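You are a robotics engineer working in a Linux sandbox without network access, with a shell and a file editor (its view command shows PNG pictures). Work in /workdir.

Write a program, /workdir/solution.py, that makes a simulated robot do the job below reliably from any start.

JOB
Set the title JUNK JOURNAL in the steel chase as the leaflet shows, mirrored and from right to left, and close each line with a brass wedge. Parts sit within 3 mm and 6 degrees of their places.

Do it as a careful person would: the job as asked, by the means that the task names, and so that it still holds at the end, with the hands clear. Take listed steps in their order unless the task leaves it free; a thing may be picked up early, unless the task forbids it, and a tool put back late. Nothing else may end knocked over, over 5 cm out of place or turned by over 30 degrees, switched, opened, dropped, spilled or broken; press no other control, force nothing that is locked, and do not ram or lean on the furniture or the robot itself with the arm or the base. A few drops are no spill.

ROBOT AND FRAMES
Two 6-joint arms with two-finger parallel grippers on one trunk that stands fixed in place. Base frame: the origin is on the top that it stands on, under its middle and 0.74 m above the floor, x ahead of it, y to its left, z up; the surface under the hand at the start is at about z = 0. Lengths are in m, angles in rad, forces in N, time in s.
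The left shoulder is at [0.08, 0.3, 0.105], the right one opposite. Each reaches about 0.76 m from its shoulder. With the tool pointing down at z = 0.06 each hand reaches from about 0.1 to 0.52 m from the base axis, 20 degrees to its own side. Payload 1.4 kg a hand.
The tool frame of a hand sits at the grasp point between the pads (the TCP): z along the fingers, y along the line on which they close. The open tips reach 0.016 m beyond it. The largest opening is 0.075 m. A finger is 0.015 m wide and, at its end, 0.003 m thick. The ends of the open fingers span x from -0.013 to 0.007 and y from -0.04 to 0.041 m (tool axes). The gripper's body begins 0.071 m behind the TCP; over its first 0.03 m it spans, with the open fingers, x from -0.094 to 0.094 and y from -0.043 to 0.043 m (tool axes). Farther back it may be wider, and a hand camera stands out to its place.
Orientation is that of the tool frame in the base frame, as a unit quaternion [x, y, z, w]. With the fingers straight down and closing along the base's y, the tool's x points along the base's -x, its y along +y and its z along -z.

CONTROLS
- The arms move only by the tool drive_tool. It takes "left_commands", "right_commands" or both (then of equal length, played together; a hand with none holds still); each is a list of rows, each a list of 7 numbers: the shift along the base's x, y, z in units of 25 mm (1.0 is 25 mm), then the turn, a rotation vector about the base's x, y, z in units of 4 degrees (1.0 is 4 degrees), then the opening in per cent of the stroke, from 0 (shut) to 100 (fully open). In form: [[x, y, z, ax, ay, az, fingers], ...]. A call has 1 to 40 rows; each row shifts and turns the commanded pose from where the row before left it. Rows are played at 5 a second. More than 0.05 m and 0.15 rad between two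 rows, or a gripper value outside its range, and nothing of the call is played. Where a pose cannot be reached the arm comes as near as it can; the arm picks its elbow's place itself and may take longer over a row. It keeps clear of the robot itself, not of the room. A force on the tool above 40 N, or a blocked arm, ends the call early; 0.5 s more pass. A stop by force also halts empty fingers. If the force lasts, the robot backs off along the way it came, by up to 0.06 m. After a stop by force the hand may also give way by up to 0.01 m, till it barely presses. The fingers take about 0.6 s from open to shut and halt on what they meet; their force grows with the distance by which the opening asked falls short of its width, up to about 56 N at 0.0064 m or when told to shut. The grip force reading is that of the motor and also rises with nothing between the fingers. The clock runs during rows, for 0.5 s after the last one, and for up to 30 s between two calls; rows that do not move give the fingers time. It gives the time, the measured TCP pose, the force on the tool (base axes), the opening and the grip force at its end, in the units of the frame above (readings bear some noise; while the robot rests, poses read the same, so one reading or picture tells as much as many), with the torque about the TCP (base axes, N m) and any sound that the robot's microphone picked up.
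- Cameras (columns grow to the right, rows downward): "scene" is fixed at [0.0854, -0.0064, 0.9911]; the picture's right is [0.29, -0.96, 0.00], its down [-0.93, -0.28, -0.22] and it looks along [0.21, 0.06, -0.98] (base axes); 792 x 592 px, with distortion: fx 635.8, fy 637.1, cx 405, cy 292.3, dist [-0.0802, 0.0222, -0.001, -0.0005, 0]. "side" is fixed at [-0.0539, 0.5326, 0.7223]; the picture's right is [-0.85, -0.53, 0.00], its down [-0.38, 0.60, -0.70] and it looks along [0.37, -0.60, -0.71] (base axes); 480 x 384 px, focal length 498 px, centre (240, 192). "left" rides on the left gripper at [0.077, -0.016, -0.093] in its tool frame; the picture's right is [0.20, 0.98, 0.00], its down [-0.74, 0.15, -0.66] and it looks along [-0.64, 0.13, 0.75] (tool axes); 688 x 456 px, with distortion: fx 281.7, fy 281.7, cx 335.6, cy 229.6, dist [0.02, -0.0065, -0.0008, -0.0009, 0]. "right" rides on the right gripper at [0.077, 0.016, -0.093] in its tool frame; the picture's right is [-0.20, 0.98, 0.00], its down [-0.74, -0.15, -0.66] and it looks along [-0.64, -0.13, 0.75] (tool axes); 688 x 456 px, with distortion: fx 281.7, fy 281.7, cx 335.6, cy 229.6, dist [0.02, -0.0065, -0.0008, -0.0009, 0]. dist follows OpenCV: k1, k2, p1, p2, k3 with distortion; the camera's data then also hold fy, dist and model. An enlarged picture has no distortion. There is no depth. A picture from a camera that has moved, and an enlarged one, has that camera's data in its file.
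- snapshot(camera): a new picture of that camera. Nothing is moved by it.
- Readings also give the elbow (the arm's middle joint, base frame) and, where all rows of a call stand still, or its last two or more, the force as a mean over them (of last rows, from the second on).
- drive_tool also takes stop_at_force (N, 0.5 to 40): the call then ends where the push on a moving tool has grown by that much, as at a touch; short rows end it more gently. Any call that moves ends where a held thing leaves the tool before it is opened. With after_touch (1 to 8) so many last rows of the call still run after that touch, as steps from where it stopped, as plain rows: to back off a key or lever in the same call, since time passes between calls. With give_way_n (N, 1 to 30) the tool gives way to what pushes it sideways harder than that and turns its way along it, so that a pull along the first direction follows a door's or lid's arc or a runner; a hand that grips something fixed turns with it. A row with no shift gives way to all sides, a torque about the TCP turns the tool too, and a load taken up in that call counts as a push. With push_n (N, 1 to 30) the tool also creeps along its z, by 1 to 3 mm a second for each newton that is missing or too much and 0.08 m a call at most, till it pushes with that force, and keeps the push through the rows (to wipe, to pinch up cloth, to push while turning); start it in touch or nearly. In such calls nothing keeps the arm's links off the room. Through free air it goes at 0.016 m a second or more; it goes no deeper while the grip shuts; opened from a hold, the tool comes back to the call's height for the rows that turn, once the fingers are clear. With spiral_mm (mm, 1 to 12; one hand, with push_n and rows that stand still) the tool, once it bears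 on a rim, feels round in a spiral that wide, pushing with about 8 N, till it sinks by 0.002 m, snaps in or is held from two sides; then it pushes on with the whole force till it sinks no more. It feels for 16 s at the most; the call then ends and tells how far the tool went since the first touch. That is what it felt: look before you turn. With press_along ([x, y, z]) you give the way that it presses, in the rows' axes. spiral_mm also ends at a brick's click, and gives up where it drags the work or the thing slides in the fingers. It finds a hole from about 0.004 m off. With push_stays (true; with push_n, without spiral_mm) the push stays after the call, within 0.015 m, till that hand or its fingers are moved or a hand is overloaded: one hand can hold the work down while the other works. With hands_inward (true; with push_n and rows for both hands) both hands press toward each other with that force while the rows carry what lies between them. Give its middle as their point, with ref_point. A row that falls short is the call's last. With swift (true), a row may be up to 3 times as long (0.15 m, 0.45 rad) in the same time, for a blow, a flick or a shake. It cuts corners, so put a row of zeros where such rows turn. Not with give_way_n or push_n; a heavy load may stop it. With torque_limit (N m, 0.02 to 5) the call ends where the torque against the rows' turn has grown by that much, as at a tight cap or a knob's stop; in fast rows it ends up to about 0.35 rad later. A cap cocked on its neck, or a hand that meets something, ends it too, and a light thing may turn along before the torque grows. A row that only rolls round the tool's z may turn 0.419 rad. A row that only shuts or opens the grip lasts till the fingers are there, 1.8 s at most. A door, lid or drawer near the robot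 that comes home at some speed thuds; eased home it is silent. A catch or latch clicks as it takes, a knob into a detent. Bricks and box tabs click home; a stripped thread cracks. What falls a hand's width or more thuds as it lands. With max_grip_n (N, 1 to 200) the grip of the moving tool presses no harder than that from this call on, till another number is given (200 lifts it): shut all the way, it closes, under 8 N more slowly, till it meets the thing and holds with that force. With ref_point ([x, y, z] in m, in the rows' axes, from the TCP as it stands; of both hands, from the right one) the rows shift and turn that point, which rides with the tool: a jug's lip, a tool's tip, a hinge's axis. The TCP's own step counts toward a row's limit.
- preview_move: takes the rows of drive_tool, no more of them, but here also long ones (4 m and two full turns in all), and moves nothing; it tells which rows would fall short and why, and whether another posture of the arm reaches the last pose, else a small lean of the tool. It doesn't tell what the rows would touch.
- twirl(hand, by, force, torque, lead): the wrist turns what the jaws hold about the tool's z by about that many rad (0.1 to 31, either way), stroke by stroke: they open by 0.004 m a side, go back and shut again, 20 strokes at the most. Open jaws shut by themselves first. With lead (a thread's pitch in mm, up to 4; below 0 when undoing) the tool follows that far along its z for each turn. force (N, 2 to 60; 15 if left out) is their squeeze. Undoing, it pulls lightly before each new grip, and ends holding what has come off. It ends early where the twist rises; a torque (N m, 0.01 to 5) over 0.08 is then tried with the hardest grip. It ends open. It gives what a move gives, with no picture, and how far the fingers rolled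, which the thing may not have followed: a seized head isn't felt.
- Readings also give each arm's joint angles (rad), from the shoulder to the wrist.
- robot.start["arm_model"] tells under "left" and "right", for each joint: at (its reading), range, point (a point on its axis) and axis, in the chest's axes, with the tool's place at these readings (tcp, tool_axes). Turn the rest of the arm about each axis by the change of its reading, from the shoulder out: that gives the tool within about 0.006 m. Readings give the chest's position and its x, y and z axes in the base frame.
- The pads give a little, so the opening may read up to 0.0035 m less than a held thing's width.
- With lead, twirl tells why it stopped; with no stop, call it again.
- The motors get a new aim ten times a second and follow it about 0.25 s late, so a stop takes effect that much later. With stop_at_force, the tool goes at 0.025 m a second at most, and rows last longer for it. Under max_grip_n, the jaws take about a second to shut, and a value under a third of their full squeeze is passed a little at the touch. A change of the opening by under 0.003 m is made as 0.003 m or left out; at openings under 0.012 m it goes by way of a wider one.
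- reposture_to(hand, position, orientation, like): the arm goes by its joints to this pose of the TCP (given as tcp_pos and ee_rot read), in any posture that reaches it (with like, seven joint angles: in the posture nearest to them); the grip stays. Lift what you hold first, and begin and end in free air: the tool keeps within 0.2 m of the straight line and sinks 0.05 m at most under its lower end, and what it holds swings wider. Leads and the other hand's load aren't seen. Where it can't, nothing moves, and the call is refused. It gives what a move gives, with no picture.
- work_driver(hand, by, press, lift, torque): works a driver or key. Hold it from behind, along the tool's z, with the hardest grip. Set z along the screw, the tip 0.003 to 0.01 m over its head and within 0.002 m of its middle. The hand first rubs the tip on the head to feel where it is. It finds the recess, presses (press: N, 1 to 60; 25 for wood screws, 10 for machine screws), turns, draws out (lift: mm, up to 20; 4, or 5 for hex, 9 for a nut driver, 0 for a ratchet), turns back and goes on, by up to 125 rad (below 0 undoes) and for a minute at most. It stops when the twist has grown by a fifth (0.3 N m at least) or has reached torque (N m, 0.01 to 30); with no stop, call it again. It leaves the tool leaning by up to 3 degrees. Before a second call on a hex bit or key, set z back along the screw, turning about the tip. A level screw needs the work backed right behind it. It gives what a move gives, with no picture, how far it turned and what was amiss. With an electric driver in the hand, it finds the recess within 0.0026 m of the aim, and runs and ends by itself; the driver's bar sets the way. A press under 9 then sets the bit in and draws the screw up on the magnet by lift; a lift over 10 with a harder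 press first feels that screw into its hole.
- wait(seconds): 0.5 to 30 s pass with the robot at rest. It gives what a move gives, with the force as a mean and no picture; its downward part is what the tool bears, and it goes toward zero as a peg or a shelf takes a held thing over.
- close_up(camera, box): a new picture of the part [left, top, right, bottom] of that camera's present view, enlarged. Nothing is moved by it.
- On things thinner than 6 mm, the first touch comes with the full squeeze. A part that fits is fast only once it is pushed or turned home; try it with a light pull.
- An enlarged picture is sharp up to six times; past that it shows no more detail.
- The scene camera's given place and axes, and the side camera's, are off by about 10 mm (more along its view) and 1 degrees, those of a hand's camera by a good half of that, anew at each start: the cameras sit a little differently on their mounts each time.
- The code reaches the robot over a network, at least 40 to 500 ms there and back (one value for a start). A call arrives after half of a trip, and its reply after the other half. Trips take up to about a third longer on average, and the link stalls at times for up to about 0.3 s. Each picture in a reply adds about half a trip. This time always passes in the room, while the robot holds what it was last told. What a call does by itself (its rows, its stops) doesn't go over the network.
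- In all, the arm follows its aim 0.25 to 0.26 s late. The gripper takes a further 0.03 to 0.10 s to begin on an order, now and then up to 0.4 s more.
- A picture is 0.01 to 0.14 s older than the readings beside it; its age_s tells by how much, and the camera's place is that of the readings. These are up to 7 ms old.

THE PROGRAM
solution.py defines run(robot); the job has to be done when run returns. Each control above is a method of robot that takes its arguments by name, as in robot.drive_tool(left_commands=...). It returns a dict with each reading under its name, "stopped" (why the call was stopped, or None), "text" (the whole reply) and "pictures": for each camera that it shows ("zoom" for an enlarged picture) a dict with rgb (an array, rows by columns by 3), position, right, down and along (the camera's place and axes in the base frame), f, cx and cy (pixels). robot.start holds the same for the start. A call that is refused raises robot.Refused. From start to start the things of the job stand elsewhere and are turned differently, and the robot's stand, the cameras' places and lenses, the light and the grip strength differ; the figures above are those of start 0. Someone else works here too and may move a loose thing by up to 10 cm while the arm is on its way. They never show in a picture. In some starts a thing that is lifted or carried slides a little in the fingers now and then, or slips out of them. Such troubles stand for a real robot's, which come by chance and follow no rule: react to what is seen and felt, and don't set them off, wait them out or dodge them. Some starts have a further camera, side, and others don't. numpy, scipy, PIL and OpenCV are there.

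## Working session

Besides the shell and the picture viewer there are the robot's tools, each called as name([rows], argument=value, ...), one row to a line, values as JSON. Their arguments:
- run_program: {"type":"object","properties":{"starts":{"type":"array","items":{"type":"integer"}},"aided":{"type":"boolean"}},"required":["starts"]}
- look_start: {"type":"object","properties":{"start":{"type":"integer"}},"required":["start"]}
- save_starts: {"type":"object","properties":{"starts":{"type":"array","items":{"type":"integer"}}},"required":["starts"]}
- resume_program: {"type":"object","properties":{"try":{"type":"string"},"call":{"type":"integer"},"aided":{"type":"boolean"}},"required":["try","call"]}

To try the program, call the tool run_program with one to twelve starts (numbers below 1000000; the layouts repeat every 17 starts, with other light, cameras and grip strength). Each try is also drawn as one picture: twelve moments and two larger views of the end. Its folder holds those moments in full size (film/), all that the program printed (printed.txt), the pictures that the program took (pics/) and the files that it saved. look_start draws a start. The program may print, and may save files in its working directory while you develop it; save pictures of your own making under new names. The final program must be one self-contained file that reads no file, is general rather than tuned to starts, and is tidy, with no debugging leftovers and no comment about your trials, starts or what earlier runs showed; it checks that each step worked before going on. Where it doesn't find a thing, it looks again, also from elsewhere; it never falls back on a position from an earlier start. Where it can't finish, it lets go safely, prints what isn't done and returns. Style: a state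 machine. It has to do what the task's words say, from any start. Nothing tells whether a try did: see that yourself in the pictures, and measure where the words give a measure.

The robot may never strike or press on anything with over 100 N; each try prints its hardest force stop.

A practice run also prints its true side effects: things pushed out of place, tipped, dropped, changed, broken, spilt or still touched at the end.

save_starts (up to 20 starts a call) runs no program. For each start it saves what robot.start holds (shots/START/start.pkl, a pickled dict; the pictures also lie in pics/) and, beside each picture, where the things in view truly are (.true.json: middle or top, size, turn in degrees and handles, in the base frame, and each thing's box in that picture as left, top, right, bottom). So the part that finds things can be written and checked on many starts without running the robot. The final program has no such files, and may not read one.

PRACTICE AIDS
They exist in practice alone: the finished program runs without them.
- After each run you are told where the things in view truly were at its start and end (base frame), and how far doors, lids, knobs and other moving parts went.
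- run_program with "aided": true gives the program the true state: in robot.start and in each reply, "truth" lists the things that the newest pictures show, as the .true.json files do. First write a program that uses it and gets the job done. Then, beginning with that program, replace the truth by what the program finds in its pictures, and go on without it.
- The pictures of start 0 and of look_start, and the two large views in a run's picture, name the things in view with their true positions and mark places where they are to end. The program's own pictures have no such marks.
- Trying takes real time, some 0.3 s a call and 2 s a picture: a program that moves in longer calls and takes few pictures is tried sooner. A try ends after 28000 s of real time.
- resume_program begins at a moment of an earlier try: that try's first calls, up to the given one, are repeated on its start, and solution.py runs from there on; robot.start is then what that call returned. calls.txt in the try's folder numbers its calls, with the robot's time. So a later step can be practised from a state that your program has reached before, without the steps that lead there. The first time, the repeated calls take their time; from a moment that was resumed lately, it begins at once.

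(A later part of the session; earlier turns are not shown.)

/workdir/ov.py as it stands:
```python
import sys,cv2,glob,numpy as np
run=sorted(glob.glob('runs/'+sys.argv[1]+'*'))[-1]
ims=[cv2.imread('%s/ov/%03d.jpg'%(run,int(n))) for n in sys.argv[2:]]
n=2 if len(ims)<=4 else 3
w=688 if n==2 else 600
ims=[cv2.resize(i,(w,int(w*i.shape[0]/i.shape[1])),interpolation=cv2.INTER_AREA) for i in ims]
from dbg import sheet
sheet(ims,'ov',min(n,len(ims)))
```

View /workdir/start0/pics/000_scene.png

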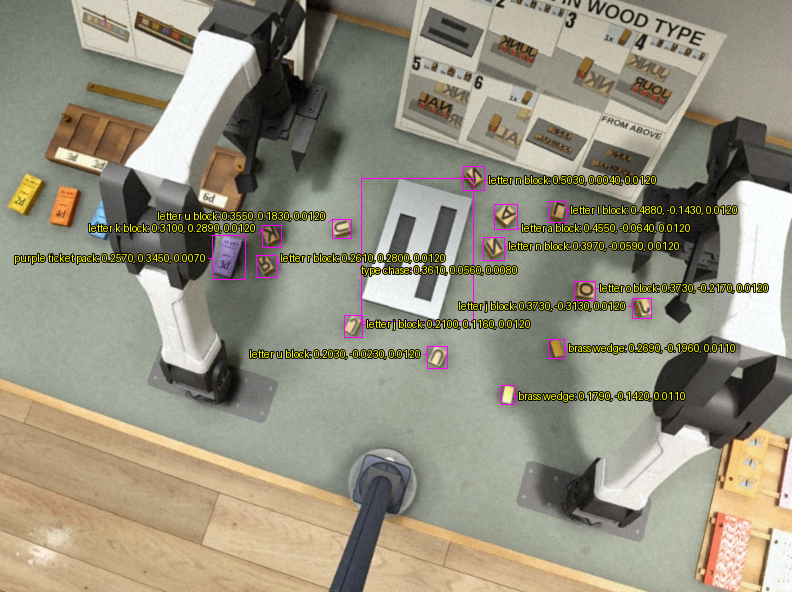

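```bash
cd /workdir && cut -c1-220 runs/018_start0/log.txt | sed -n 1,135p
```

```text
   0.0 == find_chase 0 left cpu 0 call 0
   9.8    pic 1 find_chase C 1.00/1.00 call 3
   9.8 == calibrate 0 left cpu 2 call 3
  12.9    grip 75.0 force 0.1
  12.9 fingers True [ 77.6 -11.5 -99.8 -33.8 -27.7  74.7]
  21.5    pic 2 calibrate C 0.97/1.00 call 5
  21.5    pic 3 calibrate C 0.96/0.89 call 7
  21.5 chase True [358.2  52.3   0.   -0.    0.1   0.2] ekf [358.4  52.3   0.2] off [-2.4  5.1  5.7  8.  14.7 -1.7] [-0.  -0.   0.   0.   0.1  0. ]
  25.6    pic 4 calibrate C 1.00/0.89 call 9
  25.6 chase True [355.6  61.1  -0.7  -0.2   0.4   1.1] ekf [356.8  60.1   1.1] off [-0.1 -8.7 18.3 16.2 19.5 15.6] [-0.1 -0.  -0.   0.1  0.1 -0. ]
  30.5    pic 5 calibrate C 0.97/0.86 call 11
  30.5 chase True [356.1  59.8  -0.5   0.    0.1   1.1] ekf [356.8  59.7   1.1] off [-0.1 -9.  17.5 14.4 19.5 14.9] [-0.2 -0.  -0.   0.2  0.1  0. ]
  35.4    pic 6 calibrate C 1.00/0.91 call 13
  35.4 chase True [355.1  58.3  -0.7  -0.1  -0.    1.1] ekf [356.4  59.    1.1] off [-0.1 -6.7 13.6 15.9 19.4 18.3] [-0.2 -0.1 -0.1  0.2  0.1  0.1]
  38.4    pic 7 calibrate C 1.00/0.93 call 15
  38.4 chase True [355.9  57.3  -0.9  -0.3   0.1   1.1] ekf [356.8  58.3   1.2] off [-0.3 -3.9  8.4 17.8 19.2 20.3] [-0.2 -0.1 -0.1  0.2  0.   0.2]
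  38.4 == survey 0 left cpu 3 call 15
  44.9    pic 8 survey C 1.00/1.00 call 17
  44.9    pic 9 survey  call 18
  44.9    pic 10 survey L 0.98/1.00 U 0.60/1.00 call 19
  44.9    pic 11 survey N 0.97/1.00 L 0.67/1.00 call 20
  44.9    pic 12 survey N 0.98/1.00 K 0.72/1.00 call 21
  44.9    pic 13 survey J 0.99/1.00 L 0.70/1.00 call 22
  44.9    pic 14 survey A 0.99/1.00 W 0.65/1.00 call 23
  44.9    pic 15 survey W 0.82/1.00 L 0.30/1.00 call 24
  44.9    pic 16 survey W 0.38/1.00 L 0.21/1.00 call 25
  44.9    pic 17 survey K 0.96/1.00 W 0.71/1.00 call 26
  44.9    pic 18 survey W 0.41/1.00 call 27
  44.9    pic 19 survey O 0.93/1.00 call 28
  44.9    pic 20 survey W 0.65/1.00 J 0.41/1.00 call 29
  44.9    pic 21 survey W 0.68/1.00 L 0.42/1.00 call 30
  44.9    pic 22 survey W 0.31/1.00 call 31
  44.9    pic 23 survey U 0.99/1.00 L 0.75/1.00 call 32
  44.9    pic 24 survey W 0.32/1.00 J 0.30/1.00 call 33
  44.9    pic 25 survey W 0.26/0.85 J 0.13/1.00 call 34
  44.9    pic 26 survey W 0.25/1.17 J 0.15/1.00 call 35
  44.9    pic 27 survey R 0.96/1.00 L 0.67/1.00 call 36
  44.9    pic 28 survey W 0.62/1.00 A 0.30/1.00 call 37
  44.9    pic 29 survey J 0.94/1.00 W 0.68/1.00 call 38
  44.9    pic 30 survey W 0.88/1.00 L 0.49/1.00 call 39
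  44.9    pic 31 survey W 0.55/1.00 R 0.37/1.00 call 40
  44.9    pic 32 survey W 0.56/1.00 U 0.51/1.00 call 41
  44.9    pic 33 survey U 1.00/1.00 W 0.70/1.00 call 42
  44.9 loose [('L', 0, 485, -141, 89), ('N', 0, 500, 6, 145), ('N', 0, 393, -57, 137), ('J', 0, 370, -312, -57), ('A', 0, 451, -62, 63), ('W', 0, 607, -1, 80), ('K', 0, 306, 292, -46), ('O', 0, 369, -216, 9), ('U', 0, 30
  44.9 == choose 0 left cpu 23 call 42
  44.9 plan J right cost 0.4 final from [ 370.2 -311.7    0.     0.     0.   -56.9] hold [  5.2   0.  -27.4   0.  -20.    0. ] open 41
  44.9 == calibrate 0 right cpu 23 call 42
  72.2    grip 75.0 force 0.1
  72.2 fingers True [ 71.2  21.4 -87.7 -29.1 -36.3  96.7]
  83.2    pic 34 calibrate C 0.76/1.00 call 44
  83.2    pic 35 calibrate C 0.99/0.73 call 47
  83.2 chase True [352.2  53.1   0.    0.2  -0.1   0.1] ekf [352.3  53.1   0.1] off [ -6.3   9.5   0.8  44.4   3.4 -57.6] [ 0.  -0.   0.  -0.2 -0.2 -0.2]
  89.5    pic 36 calibrate C 0.95/0.85 call 49
  89.5 chase True [350.7  51.7  -1.4   0.2   0.2  -0.2] ekf [351.5  52.   -0. ] off [ -8.2   3.    2.   46.2  -2.5 -62.6] [-0.1 -0.  -0.  -0.3  0.  -0.2]
  92.1    pic 37 calibrate C 0.97/0.80 call 51
  92.1 chase True [349.8  52.   -0.5   0.3   0.1   0.1] ekf [351.1  51.5  -0.1] off [ -8.7   3.6   0.4  49.2  -0.7 -61.6] [-0.2 -0.  -0.  -0.1 -0.  -0.2]
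  94.7    pic 38 calibrate C 0.93/0.81 call 53
  94.7 chase True [350.1  51.9  -0.1   0.1   0.1   0.1] ekf [351.   51.4  -0.1] off [ -9.3   3.9  -0.1  49.8   0.  -60.9] [-0.3  0.  -0.  -0.1 -0.1 -0.2]
  99.8    pic 39 calibrate C 1.00/0.95 call 55
  99.8 chase True [353.6  52.5  -1.1   0.2   0.3   0.8] ekf [353.   52.1   0.7] off [-12.9   1.6   2.4  41.9  -4.4 -77.4] [-0.2  0.  -0.  -0.1  0.1 -0.3]
  99.8 == choose 0 right cpu 24 call 55
  99.8 plan J right cost 0.4 final from [ 370.2 -311.7    0.     0.     0.   -56.9] hold [  5.2   0.  -27.4   0.  -20.    0. ] open 41
  99.8 == approach 0 right cpu 24 call 55
 103.8    pic 40 approach J 0.90/1.00 call 57
 103.8 part [ 363.  -321.2    0.6   -0.7    0.3  -57.6] hold err [ -9.5  11.9 -43.3  -1.    0.8  -0.4]
 103.8 == grasp 0 right cpu 24 call 57
 105.6    move err [-1.3  0.4 -0.2  0.1  0.5 -0.1] F [0.9 0.3 1. ] lag [0. 0. 0. 0. 0. 0.]
 110.7    settle err [-0.6  0.3 -0.2  0.1  0.   0.1] F [-0.6  0.6  0.3] lag [-0.4  0.3 -0.6 -0.5 -0.1 -1.6]
 110.7    pic 41 grasp J 0.92/1.00 call 60
 110.7 part [ 363.2 -319.9   -0.3   -0.4    0.6  -57.1] hold err [-0.3 -1.  -0.5  0.4 -0.3  0.6]
 112.8    grip 24.3 force 55.7
 112.8 == carry 0 right cpu 24 call 61
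 114.6    move err [-0.3  0.9 -1.   0.2  0.2 -0.2] F [-2.4 -0.3 -0.9] lag [-0.4  0.3 -0.6 -0.5 -0.1 -1.6]
 119.5    pic 42 carry C 0.97/0.59 call 64
 119.5 chase True [351.7  51.5   0.7   0.2  -0.1   0.8] ekf [352.8  51.8   0.7] off [-13.7   1.8   3.6  40.5  -4.7 -77.4] [-0.2  0.1 -0.  -0.1  0.1 -0.3]
 119.5 held [ 0.1 -0.   0.3  0.   0.2 -0. ] kept 0.36/0.62 free 0.80/0.61 [-0.2 -0.  -0.3  0.  -0.2 -0. ] SLIP open 24.3 TRUE  j  [0.396, 0.085, 0.062] yaw 1.0 tilt 1
 119.5    pic 43 carry hJ 0.80/0.61 call 65
 119.5 == align_over_slot 0 right cpu 25 call 65
 119.5 steer to [34.7 30.  19.5]
 127.1    settle err [-0.2 -0.1 -0.9  0.1  0.2 -0.3] F [-1.6 -2.2 -0.4] lag [-0.4 -2.1  2.3 -2.7  0.3  0.1]
 127.1    pic 44 align_over_slot hJ 0.89/0.61 C 0.74/0.41 call 67
 127.1 seating [35.2 29.2 18.  -0.3  0.   0.3]
 127.1 steer to [34.7 30.  19.5]
 130.9    settle err [ 0.5 -0.1  0.2  0.   0.1 -0.1] F [-0.2  0.  -0.5] lag [ 0.1 -3.9  6.  -5.2  0.8  1.1]
 130.9    pic 45 align_over_slot hJ 0.85/0.61 C 0.71/0.41 call 69
 130.9 seating [35.4 29.4 19.4 -0.1  0.1  0. ]
 130.9 == insert 0 right cpu 25 call 69
 130.9 steer to [38.7 30.   7. ]
 136.3    settle err [ 0.4 -0.8  0.8  0.  -0.  -0.1] F [-1.6 -1.9 -1.4] lag [ 0.1 -3.9  6.  -5.2  0.8  1.1]
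 136.3    pic 46 insert hJ 0.89/0.42 C 0.83/0.37 call 71
 136.3 seating [38.3 30.   8.  -0.  -0.   0.2]
 136.3 == check 0 right cpu 25 call 71
 138.3    grip 33.3 force 0.0
 140.4    move err [ 1.4  1.   0.8 -0.4 -0.4  0.1] F [-1.7 -2.4  0.3] lag [ 0.1 -3.9  6.  -5.2  0.8  1.1]
 140.4    pic 47 check J 0.81/0.84 call 74
 140.4 part [385.2  82.4   9.9  -1.7   2.8  -1.3] hold err [-11.5  -0.7 -23.2  -3.1  -3.2  -1.2]
 140.4 seating [34.  30.4  8.5 -2.   2.6 -2.1]
 140.4 PRINT check: J doesn't sit in its place
 140.4 == choose 0 right cpu 25 call 74
 142.1    move err [ 1.2  1.3  1.8 -0.5 -0.5  0.2] F [-1.8 -2.8 -1.2] lag [ 0.1 -3.9  6.  -5.2  0.8  1.1]
 152.9 plan J left cost 0.1 final from [385.2  82.4   9.9  -1.7   2.8  -1.3] hold [  5.1   0.  -27.1   0.  -10.    0. ] open 41
 152.9 == approach 0 left cpu 25 call 77
 159.2    pic 48 approach J 0.80/0.83 call 79
 159.2 part [387.1  82.1   6.9  -0.2   1.7   1.1] hold err [ -2.9   3.7 -41.3   2.1   1.7   2.3]
 159.2 == grasp 0 left cpu 26 call 79
 161.0    move err [-0.5  0.1 -0.2  0.1  0.6  0.4] F [1.  0.6 0.5] lag [0. 0. 0. 0. 0. 0.]
 165.9    settle err [-0.1 -0.3  0.3 -0.1 -0.  -0.1] F [-1.4  0.1 -0.7] lag [-0.6 -0.3  0.9 -1.  -0.8 -1. ]
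 165.9    pic 49 grasp J 0.94/0.81 call 82
 165.9 part [387.1  81.5   5.5  -0.3   1.8   1. ] hold err [-0.1  0.2  0.1 -0.3 -0.  -0.1]
 167.9    grip 24.3 force 55.9
 167.9 == carry 0 left cpu 26 call 83
 169.8    move err [-0.1 -0.2 -1.1 -0.2  0.2  0.1] F [ 0.8  0.5 -1.6] lag [-0.6 -0.3  0.9 -1.  -0.8 -1. ]
 170.7    pic 50 carry C 0.96/0.58 call 86
 170.7 chase True [353.1  50.9  -0.7  -0.1   0.    0.3] ekf [353.3  51.4   0.7] off [17.6  3.1  4.2 17.2 20.8 25.6] [-0.1 -0.  -0.   0.2 -0.  -0. ]
 170.7 held [-0.5  0.   0.8  0.  -1.  -0. ] kept 0.77/0.67 free 0.94/0.67 [-0.6  0.   0.9  0.  -1.  -0. ] SLIP open 24.3 TRUE  j  [0.395, 0.087, 0.057] yaw 2.0 tilt 1
 170.7    pic 51 carry hJ 0.94/0.67 call 87
 170.7 == align_over_slot 0 left cpu 26 call 87
 170.7 steer to [34.7 30.  19.5]
 177.5    settle err [-0.1 -0.3  0.3 -0.  -0.2 -0. ] F [-0.4  0.2 -0.5] lag [-1.4  0.9 -0.3  0.2 -1.9 -1.9]
 177.5    pic 52 align_over_slot hJ 0.95/0.67 C 0.82/0.35 call 89
 177.5 seating [35.6 29.4 20.8 -0.   0.   0.1]
 177.5 == insert 0 left cpu 26 call 89
 177.5 steer to [38.7 30.   7. ]
 182.7    settle err [-0.8  0.3  0.3  0.   0.4  0.3] F [ 0.2 -0.6  0.2] lag [-1.4  0.9 -0.3  0.2 -1.9 -1.9]
 182.7    pic 53 insert hJ 0.95/0.51 C 0.85/0.30 call 91
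 182.7 seating [38.4 29.9  6.9  0.2  0.5 -0.4]
 182.7 == check 0 left cpu 26 call 91
 184.5    grip 33.3 force 0.1
 186.6    move err [ 1.  -0.5 -2.6 -0.1  0.2  0. ] F [-0.2 -1.1 -0.2] lag [-1.4  0.9 -0.3  0.2 -1.9 -1.9]
 186.6    pic 54 check J 0.83/0.83 call 94
 186.6 part [389.3  81.8   6.2  -0.6   1.5   0.4] hold err [ -3.8  -0.8 -21.9  -0.6  -0.1   0.6]
 186.6 seating [37.3 29.8  7.  -0.2  1.9  0.1]
 186.6 PRINT check: J doesn't sit in its place
 186.6 == choose 0 left cpu 26 call 94
 188.3    move err [ 1.1  0.2 -2.4 -0.   0.1 -0.1] F [ 0.8 -0.6 -2.3] lag [-1.4  0.9 -0.3  0.2 -1.9 -1.9]
```

```bash
cd /workdir && python ov.py 018_start0 46 47 53 54 && cut -c1-200 runs/018_start6/log.txt | grep -n "PRINT\|SEATED\|STOPPED\|plan" | head -60
```

```text
35:  47.1 plan J left cost 0.1 final from [406.9 266.    0.    0.    0.  169.7] hold [  -2.5    0.   -27.1  -15.7   -0.  -179.3] open 41
51:  96.2 plan J left cost 0.1 final from [406.9 266.    0.    0.    0.  169.7] hold [  -2.5    0.   -27.1  -15.7   -0.  -179.3] open 41
102: 153.2 SEATED [('J', array([ 0.5, -0.4,  0. , -0.8,  1.1,  1.1]))]
104: 153.2 plan U left cost 0.4 final from [258.1 263.1   0.    0.    0.  122.3] hold [  -5.1    0.   -27.4  -31.3   -0.  -177.3] open 41
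151: 207.2 PRINT insert: the part doesn't go home
181: 234.3 PRINT insert: the part doesn't go home
219: 269.8 PRINT insert: the part doesn't go home
257: 306.4 PRINT insert: the part doesn't go home
291: 337.7 PRINT insert: the part doesn't go home
329: 372.7 PRINT insert: the part doesn't go home
359: 400.1 PRINT insert: the part doesn't go home
392: 430.8 PRINT align_over_slot: the part doesn't come in line with the slot
425: 461.2 PRINT align_over_slot: the part doesn't come in line with the slot
458: 491.5 PRINT align_over_slot: the part doesn't come in line with the slot
491: 522.3 PRINT align_over_slot: the part doesn't come in line with the slot
524: 553.2 PRINT align_over_slot: the part doesn't come in line with the slot
527: 563.2 PRINT Not done: ['U', 'N', 'K', 'W', 'J', 'O', 'U', 'R', 'N', 'A', 'L', 'W']
```

View /workdir/pics/ov.png

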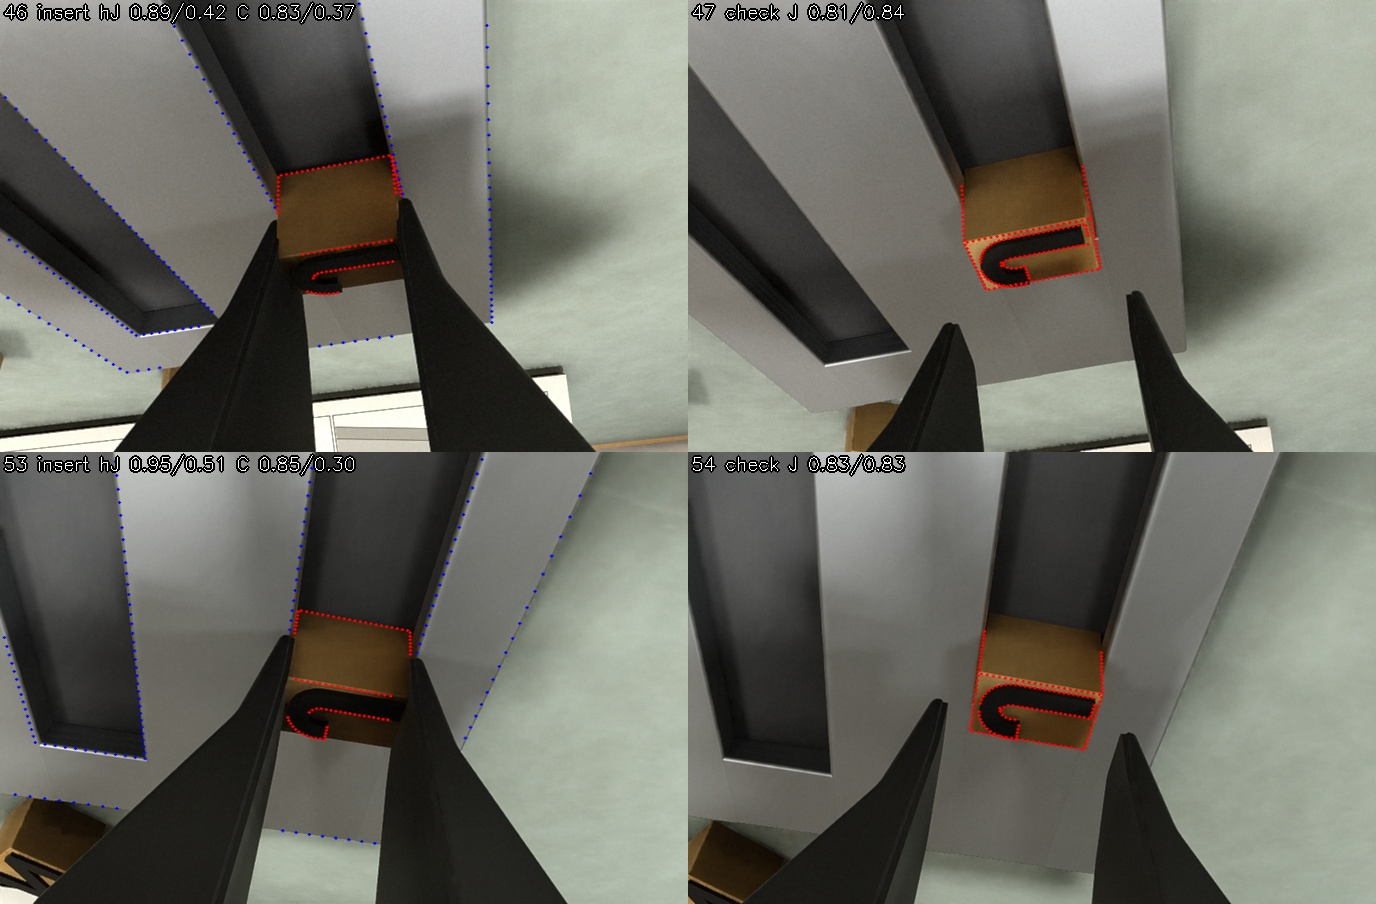

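```bash
cd /workdir && cut -c1-170 runs/018_start6/log.txt | sed -n '120,182p;360,392p' | grep -v "steer to"
```

```text
 174.8    pic 44 carry hU 0.72/0.67 call 83
 174.8 == align_over_slot 1 left cpu 23 call 83
 181.9    settle err [ 0.6 -0.6  0.9 -0.1 -0.2  0.2] F [-0.7  0.8  0.2] lag [-1.3 -1.2 -4.6  3.7 -1.9 -1.4]
 181.9    pic 45 align_over_slot C 0.70/0.45 hU 0.70/0.53 call 85
 181.9 seating [15.5 29.9 19.  -0.5  0.1 -0.2]
 185.8    settle err [-1.1  0.   0.1  0.2  0.1 -0. ] F [-1.7 -0.2  0.2] lag [-1.7 -0.9 -4.9  2.5 -1.7 -1.6]
 185.8    pic 46 align_over_slot C 0.73/0.42 hU 0.67/0.55 call 87
 185.8 seating [16.4 31.4 19.5  0.   0.   0. ]
 189.6    settle err [ 0.1 -0.1  1.  -0.   0.   0.1] F [-1.  -0.4 -0.6] lag [-1.9 -0.9 -3.4  1.  -2.1 -0.8]
 189.6    pic 47 align_over_slot C 0.83/0.43 hU 0.65/0.55 call 89
 189.6 seating [16.1 30.4 20.3 -0.7 -0.1 -0.1]
 189.6 == insert 1 left cpu 23 call 89
 194.9    settle err [ 0.  -1.2  1.3 -0.2 -0.2  0.1] F [-1.1 -0.6 -0.4] lag [-1.9 -0.9 -3.4  1.  -2.1 -0.8]
 194.9    pic 48 insert C 0.76/0.41 hU 0.66/0.44 call 91
 194.9 seating [19.1 30.   8.  -0.4  0.3 -0.1]
 199.1    settle err [-0.5 -0.9  0.8  0.2 -0.3  0. ] F [-0.9 -0.6 -0.7] lag [-1.9 -0.9 -3.4  1.  -2.1 -0.8]
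 199.1    pic 49 insert C 0.75/0.40 hU 0.59/0.38 call 93
 199.1 seating [19.5 30.6  7.9  0.2  0.4  0. ]
 203.0    settle err [-0.1 -0.9  1.   0.  -0.5  0.1] F [-1.1 -0.1 -1.1] lag [-1.9 -0.9 -3.4  1.  -2.1 -0.8]
 203.0    pic 50 insert C 0.76/0.41 hU 0.65/0.44 call 95
 203.0 seating [19.7 30.1  8.2 -0.   0.4 -0.1]
 207.2    settle err [-0.4 -0.7  2.1  0.  -0.4  0.1] F [-2.2  1.3  0.2] lag [-1.9 -0.9 -3.4  1.  -2.1 -0.8]
 207.2    pic 51 insert C 0.77/0.42 hU 0.65/0.51 call 97
 207.2 seating [19.8 30.4  9.3 -0.   0.4 -0. ]
 207.2 PRINT insert: the part doesn't go home
 207.2 == recover 1 left cpu 23 call 97
 207.2 == carry 1 left cpu 23 call 97
 209.1    move err [ 1.   0.6 -2.6  0.1  0.1 -0.1] F [-0.4  0.5 -1.1] lag [-1.9 -0.9 -3.4  1.  -2.1 -0.8]
 210.0    pic 52 carry C 0.96/0.67 call 100
 210.0 chase True [450.1 -31.4   0.6  -0.2  -0.   87.9] ekf [450.4 -30.6  87.9] off [ 16.4  -1.6  -0.  -23.3  -4.5  52.9] [-0.2 -0.1 -0.2  0.1  0.1  0. ]
 210.0 held [-0.7 -0.1 -0.   0.   0.2 -0. ] kept 0.74/0.66 free 0.74/0.66 [-0.  0.  0.  0.  0. -0.]  open 24.3 TRUE  u  [0.422, 0.003, 0.056] yaw 90.0 tilt 1
 210.0    pic 53 carry hU 0.74/0.66 call 101
 210.0 == align_over_slot 1 left cpu 24 call 101
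 217.1    settle err [ 0.5  0.5  2.4 -0.2 -0.1 -0.3] F [-1.7  0.9 -0.4] lag [-1.4  0.6 -2.2 -0.3 -2.6 -2.7]
 217.1    pic 54 align_over_slot hU 0.70/0.54 C 0.69/0.44 call 103
 217.1 seating [16.8 29.9 21.4 -0.5  0.1  0.4]
 217.1 == insert 1 left cpu 24 call 103
 222.5    settle err [ 0.7 -0.4  1.3  0.  -0.2 -0. ] F [-0.9 -0.1 -0.3] lag [-1.4  0.6 -2.2 -0.3 -2.6 -2.7]
 222.5    pic 55 insert C 0.66/0.41 hU 0.64/0.43 call 105
 222.5 seating [19.7 29.8  8.5  0.1  0.3 -0.1]
 226.4    settle err [ 0.  -1.1  0.8  0.1 -0.4  0.2] F [-1.5  0.5 -0.4] lag [-1.4  0.6 -2.2 -0.3 -2.6 -2.7]
 226.4    pic 56 insert hU 0.65/0.44 C 0.64/0.41 call 107
 226.4 seating [19.5 29.8  8.   0.1  0.4 -0.1]
 230.4    settle err [ 0.2 -1.2  1.   0.1 -0.4  0.1] F [ 0.2 -0.1 -0.5] lag [-1.4  0.6 -2.2 -0.3 -2.6 -2.7]
 230.4    pic 57 insert C 0.68/0.41 hU 0.63/0.44 call 109
 230.4 seating [19.5 29.8  7.8  0.   0.3 -0.1]
 234.3    settle err [-0.4 -1.9  0.8  0.  -0.2  0.2] F [0.4 0.2 0. ] lag [-1.4  0.6 -2.2 -0.3 -2.6 -2.7]
 234.3    pic 58 insert C 0.67/0.41 hU 0.63/0.44 call 111
 234.3 seating [19.4 29.8  7.8 -0.   0.4 -0. ]
 234.3 PRINT insert: the part doesn't go home
 234.3 == recover 1 left cpu 24 call 111
 400.1 == recover 1 left cpu 28 call 195
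 400.1 == carry 1 left cpu 28 call 195
 402.3    move err [ 2.4 -3.3  1.6 -0.5 -0.5  0.2] F [-0.4  0.4 -0.7] lag [ -3.1  -9.2  20.  -13.9  -2.9  -4.8]
 403.1    pic 101 carry C 0.98/0.70 call 198
 403.1 chase True [450.2 -31.1  -0.1  -0.1  -0.1  88. ] ekf [450.1 -30.7  87.9] off [ 15.7  -1.4  -0.1 -22.5  -4.2  52.6] [-0.2 -0.1 -0.2  0.2  0.1 -0. ]
 403.1 held [-0.7 -0.1 -0.   0.   0.3 -0.1] kept 0.78/0.66 free 0.79/0.66 [ 0. -0. -0.  0.  0. -0.]  open 24.3 TRUE  u  [0.424, -0.004, 0.061] yaw 90.0 tilt 1
 403.1    pic 102 carry hU 0.79/0.66 call 199
 403.1 == align_over_slot 1 left cpu 29 call 199
 410.4    settle err [ 2.5 -2.5  2.2 -0.3 -0.2 -0.1] F [ 2.  -0.8  0.2] lag [ -3.4 -12.6  20.  -16.3  -3.1  -6.7]
 410.4    pic 103 align_over_slot hU 0.69/0.55 C 0.66/0.43 call 201
 410.4 seating [12.7 28.7 20.5 -0.7  0.1  0.1]
 414.6    settle err [ 1.8 -2.9  1.6 -0.4 -0.3  0.2] F [-2.4  1.2 -0.4] lag [ -4.5 -14.7  20.  -16.3  -3.6  -7.4]
 414.6    pic 104 align_over_slot C 0.72/0.44 hU 0.72/0.55 call 203
 414.6 seating [13.8 28.2 21.6 -0.6  0.2  0.1]
 418.6    settle err [ 2.  -1.6  2.3 -0.3 -0.3  0.1] F [-1.9  0.3  0. ] lag [ -4.4 -15.6  20.  -17.   -3.4  -7.4]
 418.6    pic 105 align_over_slot C 0.70/0.45 hU 0.69/0.54 call 205
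 418.6 seating [15.5 26.8 21.5 -0.5  0.3 -0. ]
 422.5    settle err [ 2.8 -2.4  4.4 -0.7 -0.5  0.1] F [-0.6  0.3  0.5] lag [ -4.5 -15.5  20.  -17.2  -3.5  -8.7]
 422.5    pic 106 align_over_slot C 0.73/0.47 hU 0.69/0.57 call 207
 422.5 seating [14.2 26.8 23.9 -0.7  0.5  0.1]
 426.6    settle err [ 4.  -2.1  1.7 -0.7 -0.5  0.2] F [ 2.3 -1.9  0.1] lag [ -3.8 -17.1  20.  -14.4  -3.5  -8.2]
 426.6    pic 107 align_over_slot C 0.82/0.45 hU 0.71/0.56 call 209
 426.6 seating [13.9 26.3 20.9 -1.3  0.4  0.1]
 430.8    settle err [ 2.5 -2.4  4.7 -0.6 -0.5  0.4] F [ 0.2 -0.4 -0.3] lag [ -4.1 -16.3  20.  -14.7  -3.4  -7.2]
 430.8    pic 108 align_over_slot C 0.81/0.47 hU 0.69/0.57 call 211
 430.8 seating [13.8 27.5 24.5 -1.   0.7 -0.2]
 430.8 PRINT align_over_slot: the part doesn't come in line with the slot
```

```bash
cd /workdir && cut -c1-150 runs/018_start2/log.txt | grep  "PRINT\|SEATED\|STOPPED\|plan\|== check" | head -60; cat runs/018_start2/calls.txt | sed -n 60,75p | cut -c1-200
```

```text
  48.7 plan J right cost 0.0 final from [142.7  44.8   0.   -0.   -0.  -95.1] hold [  -1.1    0.   -26.2   -0.    -0.  -180. ] open 41
 135.0 == check 0 right cpu 39 call 67
 139.2 SEATED [('J', array([ 0.5, -0. ,  0. , -0.1,  1.5,  0. ]))]
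 139.2 plan U right cost 0.0 final from [ 226.5 -183.1    0.     0.     0.   -40.2] hold [  -1.1    0.   -26.2   -0.    -0.  -180. ] open 41
 170.8 == check 1 right cpu 40 call 85
 175.1 SEATED [('U', array([ 0.9, -0. ,  0. , -0. , -0.3,  0. ]))]
 175.1 plan N right cost 0.1 final from [ 468.6 -335.1    0.     0.     0.   168.4] hold [  -3.2    0.   -27.1  -15.7   -0.  -179.3] open 41
 240.0 PRINT insert: the part doesn't go home
 259.6 == check 2 right cpu 42 call 127
 263.6 SEATED [('N', array([ 0.9,  0.2,  0. , -0.3,  0.4, -0.2]))]
 263.6 plan K right cost 0.1 final from [ 481.5 -258.9    0.     0.     0.   -55.8] hold [  3.2   0.  -27.1   0.  -10.    0. ] open 41
 299.2 == check 3 right cpu 43 call 145
 303.2 PRINT check: K doesn't sit in its place
 303.2 plan K right cost 0.0 final from [ 396.8 -202.7    7.3   -0.1    0.1  -88.8] hold [  -1.1    0.   -26.2   -0.    -0.  -180. ] open 41
 342.2 == check 3 right cpu 44 call 165
 346.4 SEATED [('K', array([ 0.3, -0.4,  0. , -0.2, -0.6,  0.5]))]
 346.4 plan W right cost 0.0 final from [ 250.4 -478.2    0.     0.     0.   135.4] hold [  -0.7    0.   -26.2   -0.    -0.  -180. ] open 41
 387.8 == check 4 right cpu 45 call 185
 391.9 SEATED [('W', array([ 1.4, -0.6,  0. , -0.3, -0.1, -0.7]))]
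 391.9 plan J right cost 0.1 final from [ 269.2 -266.9    0.     0.     0.   -45.7] hold [  5.1   0.  -27.1   0.  -10.    0. ] open 41
 426.7 == check 5 right cpu 46 call 203
 430.9 SEATED [('J', array([-0.2,  0.4,  0. , -0.3,  0.6,  0.3]))]
 430.9 plan O right cost 0.0 final from [ 325.4 -453.6    0.     0.     0.   120.6] hold [  -1.1    0.   -26.2   -0.    -0.  -180. ] open 41
 467.0 == check 6 right cpu 47 call 221
 471.0 SEATED [('O', array([-0.5, -0.8,  0. , -1.6,  1.2,  0.5]))]
 471.0 plan U right cost 0.0 final from [ 195.2 -427.1    0.     0.     0.   119.3] hold [  -1.1    0.   -26.2   -0.    -0.  -180. ] open 41
 515.0 == check 7 right cpu 49 call 241
 519.0 SEATED [('U', array([ 0. ,  0.2,  0. , -1. , -1.3, -0.5]))]
 519.0 plan R right cost 0.0 final from [ 147.7 -105.9    0.     0.     0.   -46.6] hold [  -1.1    0.   -26.2   -0.    -0.  -180. ] open 41
 563.9 == check 8 right cpu 50 call 265
 568.1 SEATED [('R', array([ 1.3,  0. ,  0. , -0.8, -1.3, -0.2]))]
 568.1 plan N right cost 0.1 final from [ 424.5 -495.5    0.     0.     0.    14.8] hold [  3.2   0.  -27.1   0.  -10.    0. ] open 41
 616.4 == check 9 right cpu 51 call 289
 620.6 SEATED [('N', array([ 0.1,  0.1,  0. , -0.3, -0.5,  0.2]))]
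 620.6 plan A right cost 0.3 final from [ 441.1 -435.7    0.    -0.    -0.  -145.1] hold [  -3.2    0.   -27.1  -15.7   -0.  -179.3] open 41
 657.6 == check 10 right cpu 52 call 307
 661.9 SEATED [('A', array([ 0.9,  0.1,  0. , -0.6, -0.3, -0.7]))]
 661.9 plan L right cost 1.9 final from [ 465.3 -209.5    0.     0.     0.    53.5] hold [  5.4   0.  -26.2   0.    0.    0. ] open 41
 705.4 == check 11 right cpu 53 call 329
 709.7 SEATED [('L', array([ 1.1, -0. ,  0. , -0.5, -1.4, -1. ]))]
 709.7 plan W right cost 0.0 final from [ 295.5 -373.6    0.    -0.    -0.  -156.6] hold [  -0.7    0.   -26.2   -0.    -0.  -180. ] open 41
 748.7 == check 12 right cpu 54 call 349
 753.0 PRINT check: W doesn't sit in its place
 753.0 plan W right cost 0.0 final from [ 335.9 -157.1    7.4   -0.8   -0.1  -89.7] hold [  -0.7    0.   -26.2   -0.    -0.  -180. ] open 41
 779.9 == check 12 right cpu 54 call 367
 784.2 SEATED [('W', array([ 0.5, -0.6,  0. , -1.3,  0.4,  0. ]))]
 793.5 PRINT Not done: []
60 118.5 s snapshot
61 119.0 s close_up
62 125.8 s drive_tool
63 126.0 s close_up
64 130.8 s drive_tool
65 131.1 s close_up
66 135.0 s drive_tool
67 135.2 s close_up
68 137.1 s drive_tool
69 139.2 s drive_tool
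70 139.4 s close_up
71 141.0 s drive_tool
72 143.7 s drive_tool
73 143.9 s close_up
74 145.8 s drive_tool
75 151.2 s drive_tool
```

```bash
cd /workdir && cut -c1-170 runs/018_start6/log.txt | sed -n '182,362p' | grep "err\|PRINT" | cut -c1-140
```

```text
 236.3    move err [ 0.6 -0.4 -0.3  0.1  0.  -0.1] F [-2.4  1.5 -2.6] lag [-1.4  0.6 -2.2 -0.3 -2.6 -2.7]
 244.3    settle err [ 0.9 -0.5  2.  -0.2 -0.3  0. ] F [ 0.2 -0.5 -0.1] lag [-1.1  1.4 -0.7 -0.3 -2.1 -2.9]
 248.3    settle err [-1.7 -0.6 -0.4  0.3  0.2 -0. ] F [-1.2  1.  -0.3] lag [-2.3  0.9 -0.2 -2.1 -2.  -3.5]
 252.3    settle err [-0.5 -0.3  0.6  0.1  0.1  0. ] F [ 0.   0.1 -0.7] lag [-2.8  0.7  1.1 -3.7 -2.2 -3.8]
 257.4    settle err [ 1.1 -0.8  0.3 -0.1 -0.3 -0.1] F [ 0.8 -0.5  0.1] lag [-2.8  0.7  1.1 -3.7 -2.2 -3.8]
 261.7    settle err [-0.4 -1.2  1.4 -0.1 -0.2 -0. ] F [-0.8 -0.5 -0.1] lag [-2.8  0.7  1.1 -3.7 -2.2 -3.8]
 265.9    settle err [-0.8 -2.1  0.7  0.1 -0.4  0.1] F [-1.4  1.2 -0.6] lag [-2.8  0.7  1.1 -3.7 -2.2 -3.8]
 269.8    settle err [ 0.5 -0.6  1.5 -0.1 -0.2 -0. ] F [-0.3 -0.1 -0.6] lag [-2.8  0.7  1.1 -3.7 -2.2 -3.8]
 269.8 PRINT insert: the part doesn't go home
 271.8    move err [ 1.8 -1.1  0.1 -0.2 -0.  -0.1] F [-2.9  1.7 -1.6] lag [-2.8  0.7  1.1 -3.7 -2.2 -3.8]
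 279.8    settle err [ 1.3 -0.4  2.  -0.2 -0.1  0.1] F [-1.8  0.2 -0.5] lag [-2.5  0.1  5.1 -5.7 -2.6 -3.3]
 283.8    settle err [-0.3  0.1 -0.   0.2 -0.1 -0.1] F [-0.5  0.1 -0.9] lag [-2.2 -0.   5.4 -6.4 -1.3 -3.3]
 287.5    settle err [ 0.3 -0.6  1.8 -0.1  0.   0. ] F [-2.  0. -1.] lag [-2.6 -0.6  9.1 -9.2 -2.1 -3.7]
 292.9    settle err [ 2.2 -3.9  8.8 -0.9 -1.4  0.3] F [ 0.3 -0.4  2. ] lag [-2.6 -0.6  9.1 -9.2 -2.1 -3.7]
 297.4    settle err [ 2.5 -2.9  8.6 -0.9 -1.1  0.3] F [ 0.  -0.4  1.3] lag [-2.6 -0.6  9.1 -9.2 -2.1 -3.7]
 301.8    settle err [ 2.9 -3.3  8.6 -0.9 -1.1  0.4] F [-1.5  0.8  1.2] lag [-2.6 -0.6  9.1 -9.2 -2.1 -3.7]
 306.4    settle err [ 3.2 -3.2  8.6 -1.  -1.   0.4] F [-1.7  0.3  0.8] lag [-2.6 -0.6  9.1 -9.2 -2.1 -3.7]
 306.4 PRINT insert: the part doesn't go home
 308.3    move err [ 2.1 -1.3  1.  -0.3 -0.2  0.1] F [-1.9  1.7 -0.5] lag [-2.6 -0.6  9.1 -9.2 -2.1 -3.7]
 316.7    settle err [ 0.5 -0.6  0.4 -0.1  0.1 -0.1] F [-2.3  0.9 -0.3] lag [ -3.   -1.9  12.1 -10.6  -3.1  -4.7]
 320.6    settle err [-0.2 -0.3  0.9 -0.2 -0.1  0. ] F [-0.4  0.7 -1.3] lag [-3.4 -0.3 10.7 -9.4 -3.4 -5.3]
 325.8    settle err [ 0.1 -1.4  0.7  0.1 -0.2 -0.2] F [ 0.4 -0.6  0. ] lag [-3.4 -0.3 10.7 -9.4 -3.4 -5.3]
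 329.7    settle err [ 0.9 -0.6  2.   0.2 -0.2 -0.1] F [-0.5 -1.1 -0.3] lag [-3.4 -0.3 10.7 -9.4 -3.4 -5.3]
 333.7    settle err [-0.3 -1.9  0.2  0.5 -0.3  0. ] F [-0.6  0.4  0. ] lag [-3.4 -0.3 10.7 -9.4 -3.4 -5.3]
 337.7    settle err [ 0.1 -1.4  0.4  0.3 -0.2 -0.2] F [ 1.  -0.8  0.5] lag [-3.4 -0.3 10.7 -9.4 -3.4 -5.3]
 337.7 PRINT insert: the part doesn't go home
 339.8    move err [ 1.3 -1.  -0.4  0.1 -0.1 -0. ] F [-1.3  0.9 -1. ] lag [-3.4 -0.3 10.7 -9.4 -3.4 -5.3]
 347.8    settle err [ 1.2 -1.  -0.3 -0.  -0.1  0.1] F [-0.7  0.1 -0.4] lag [-3.3 -2.5 14.1 -9.9 -3.  -4.5]
 351.7    settle err [ 0.9 -1.3 -0.9  0.  -0.   0.1] F [ 0.1 -0.9  0.2] lag [ -3.6  -5.4  17.6 -10.4  -2.9  -4.2]
 355.4    settle err [ 0.6 -0.2 -0.5  0.1  0.2 -0. ] F [-1.   0.9 -1.2] lag [ -3.6  -8.3  20.  -13.1  -3.5  -4.1]
 360.6    settle err [ 0.1 -0.9  0.8 -0.1 -0.3 -0.2] F [-0.7  1.4  0.9] lag [ -3.6  -8.3  20.  -13.1  -3.5  -4.1]
 364.7    settle err [ 0.4 -0.9  1.3 -0.  -0.1  0. ] F [-0.3  1.1 -0.2] lag [ -3.6  -8.3  20.  -13.1  -3.5  -4.1]
 368.8    settle err [ 0.1 -1.3  1.8  0.3 -0.4 -0.1] F [ 1.4 -1.4  0.5] lag [ -3.6  -8.3  20.  -13.1  -3.5  -4.1]
 372.7    settle err [-0.1 -1.5  0.9  0.3 -0.3 -0.1] F [-2.1 -0.1 -0.6] lag [ -3.6  -8.3  20.  -13.1  -3.5  -4.1]
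 372.7 PRINT insert: the part doesn't go home
 374.7    move err [ 0.4 -1.5 -1.5  0.   0.   0.1] F [-4.1  1.6 -0.3] lag [ -3.6  -8.3  20.  -13.1  -3.5  -4.1]
 382.9    settle err [ 0.7 -0.2  0.4 -0.  -0.1 -0.1] F [-0.9  0.7  0. ] lag [ -3.1  -9.2  20.  -13.9  -2.9  -4.8]
 388.1    settle err [ 0.8 -1.   1.1 -0.1 -0.2  0.1] F [-0.7  0.8  0.3] lag [ -3.1  -9.2  20.  -13.9  -2.9  -4.8]
 392.1    settle err [ 0.1 -1.1  1.9 -0.1 -0.1 -0.1] F [ 1.6 -1.8  1.1] lag [ -3.1  -9.2  20.  -13.9  -2.9  -4.8]
 396.0    settle err [ 0.1 -2.1 -0.3  0.1 -0.  -0.1] F [-0.1  0.1 -0.4] lag [ -3.1  -9.2  20.  -13.9  -2.9  -4.8]
 400.1    settle err [ 0.5 -2.4  0.5  0.1 -0.  -0. ] F [ 0.9 -0.2  0.1] lag [ -3.1  -9.2  20.  -13.9  -2.9  -4.8]
 400.1 PRINT insert: the part doesn't go home
 402.3    move err [ 2.4 -3.3  1.6 -0.5 -0.5  0.2] F [-0.4  0.4 -0.7] lag [ -3.1  -9.2  20.  -13.9  -2.9  -4.8]
```

```bash
cd /workdir && for s in 2; do grep -o "settle err.*" runs/018_start$s/log.txt | awk 'NR%5==0' | cut -c1-140; done
```

```text
settle err [ 0.  -0.3  0.  -0.3  0.1 -0. ] F [-0.5 -0.6 -1.1] lag [-1.1 -1.6  2.3 -3.5 -0.7 -0.7]
settle err [-0.1  0.2 -0.5 -0.3  0.  -0.2] F [ 0.4  0.3 -0.5] lag [-2.1 -2.3  3.1 -2.5 -0.9  0.6]
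settle err [ 2.6  2.   8.2  1.2 -0.7 -0.2] F [-0.2  0.5  3.8] lag [-2.1 -4.4  4.  -5.2 -0.4  1.1]
settle err [ 0.6 -0.1  0.2  0.2 -0.2 -0.1] F [ 0.  -1.3 -0.7] lag [-1.7 -3.9  2.3 -3.7  0.3  2. ]
settle err [ 0.3  0.2  0.9 -0.1 -0.2 -0. ] F [ 0.1 -0.2 -0.5] lag [ 0.9 -1.1  3.2 -3.4  0.5  1.8]
settle err [-0.   0.4 -2.  -0.3 -0.2 -0. ] F [-1.  -0.1 -0.2] lag [ 0.9 -6.2  6.  -3.7  4.5  3.8]
settle err [0.  1.  1.3 0.1 0.  0.1] F [-0.4 -0.4 -0.4] lag [-1.4 -0.1  4.5 -5.7 -0.5  0.2]
settle err [-0.   0.7  2.1  0.  -0.2  0.2] F [0.8 0.3 0.7] lag [-0.5 -0.8  7.2 -8.5  0.9  1. ]
settle err [-0.3 -0.4 -0.5 -0.1 -0.   0.2] F [ 0.2  0.  -0.8] lag [  5.   -2.3  10.7 -12.8   4.    4.8]
settle err [ 0.5 -0.3 -1.4  0.1 -0.1  0. ] F [-0.5 -0.2 -0.7] lag [  1.8  -3.1  14.  -11.1   0.2  -1.1]
settle err [ 0.2 -1.2 -0.2 -0.3 -0.1  0. ] F [-0.4  0.4 -0.2] lag [  3.   -4.8  15.4 -12.7   0.8   0.4]
settle err [ 0.2  0.6  1.5 -0.4  0.  -0. ] F [ 0.5  0.1 -0.2] lag [ 6.1 -3.8 11.9 -9.1 -0.3  4.1]
settle err [ 0.2 -0.9  0.  -0.  -0.1 -0. ] F [ 0.5 -0.4 -1.4] lag [  6.2  -7.4  12.7 -11.5   3.1   2.3]
```

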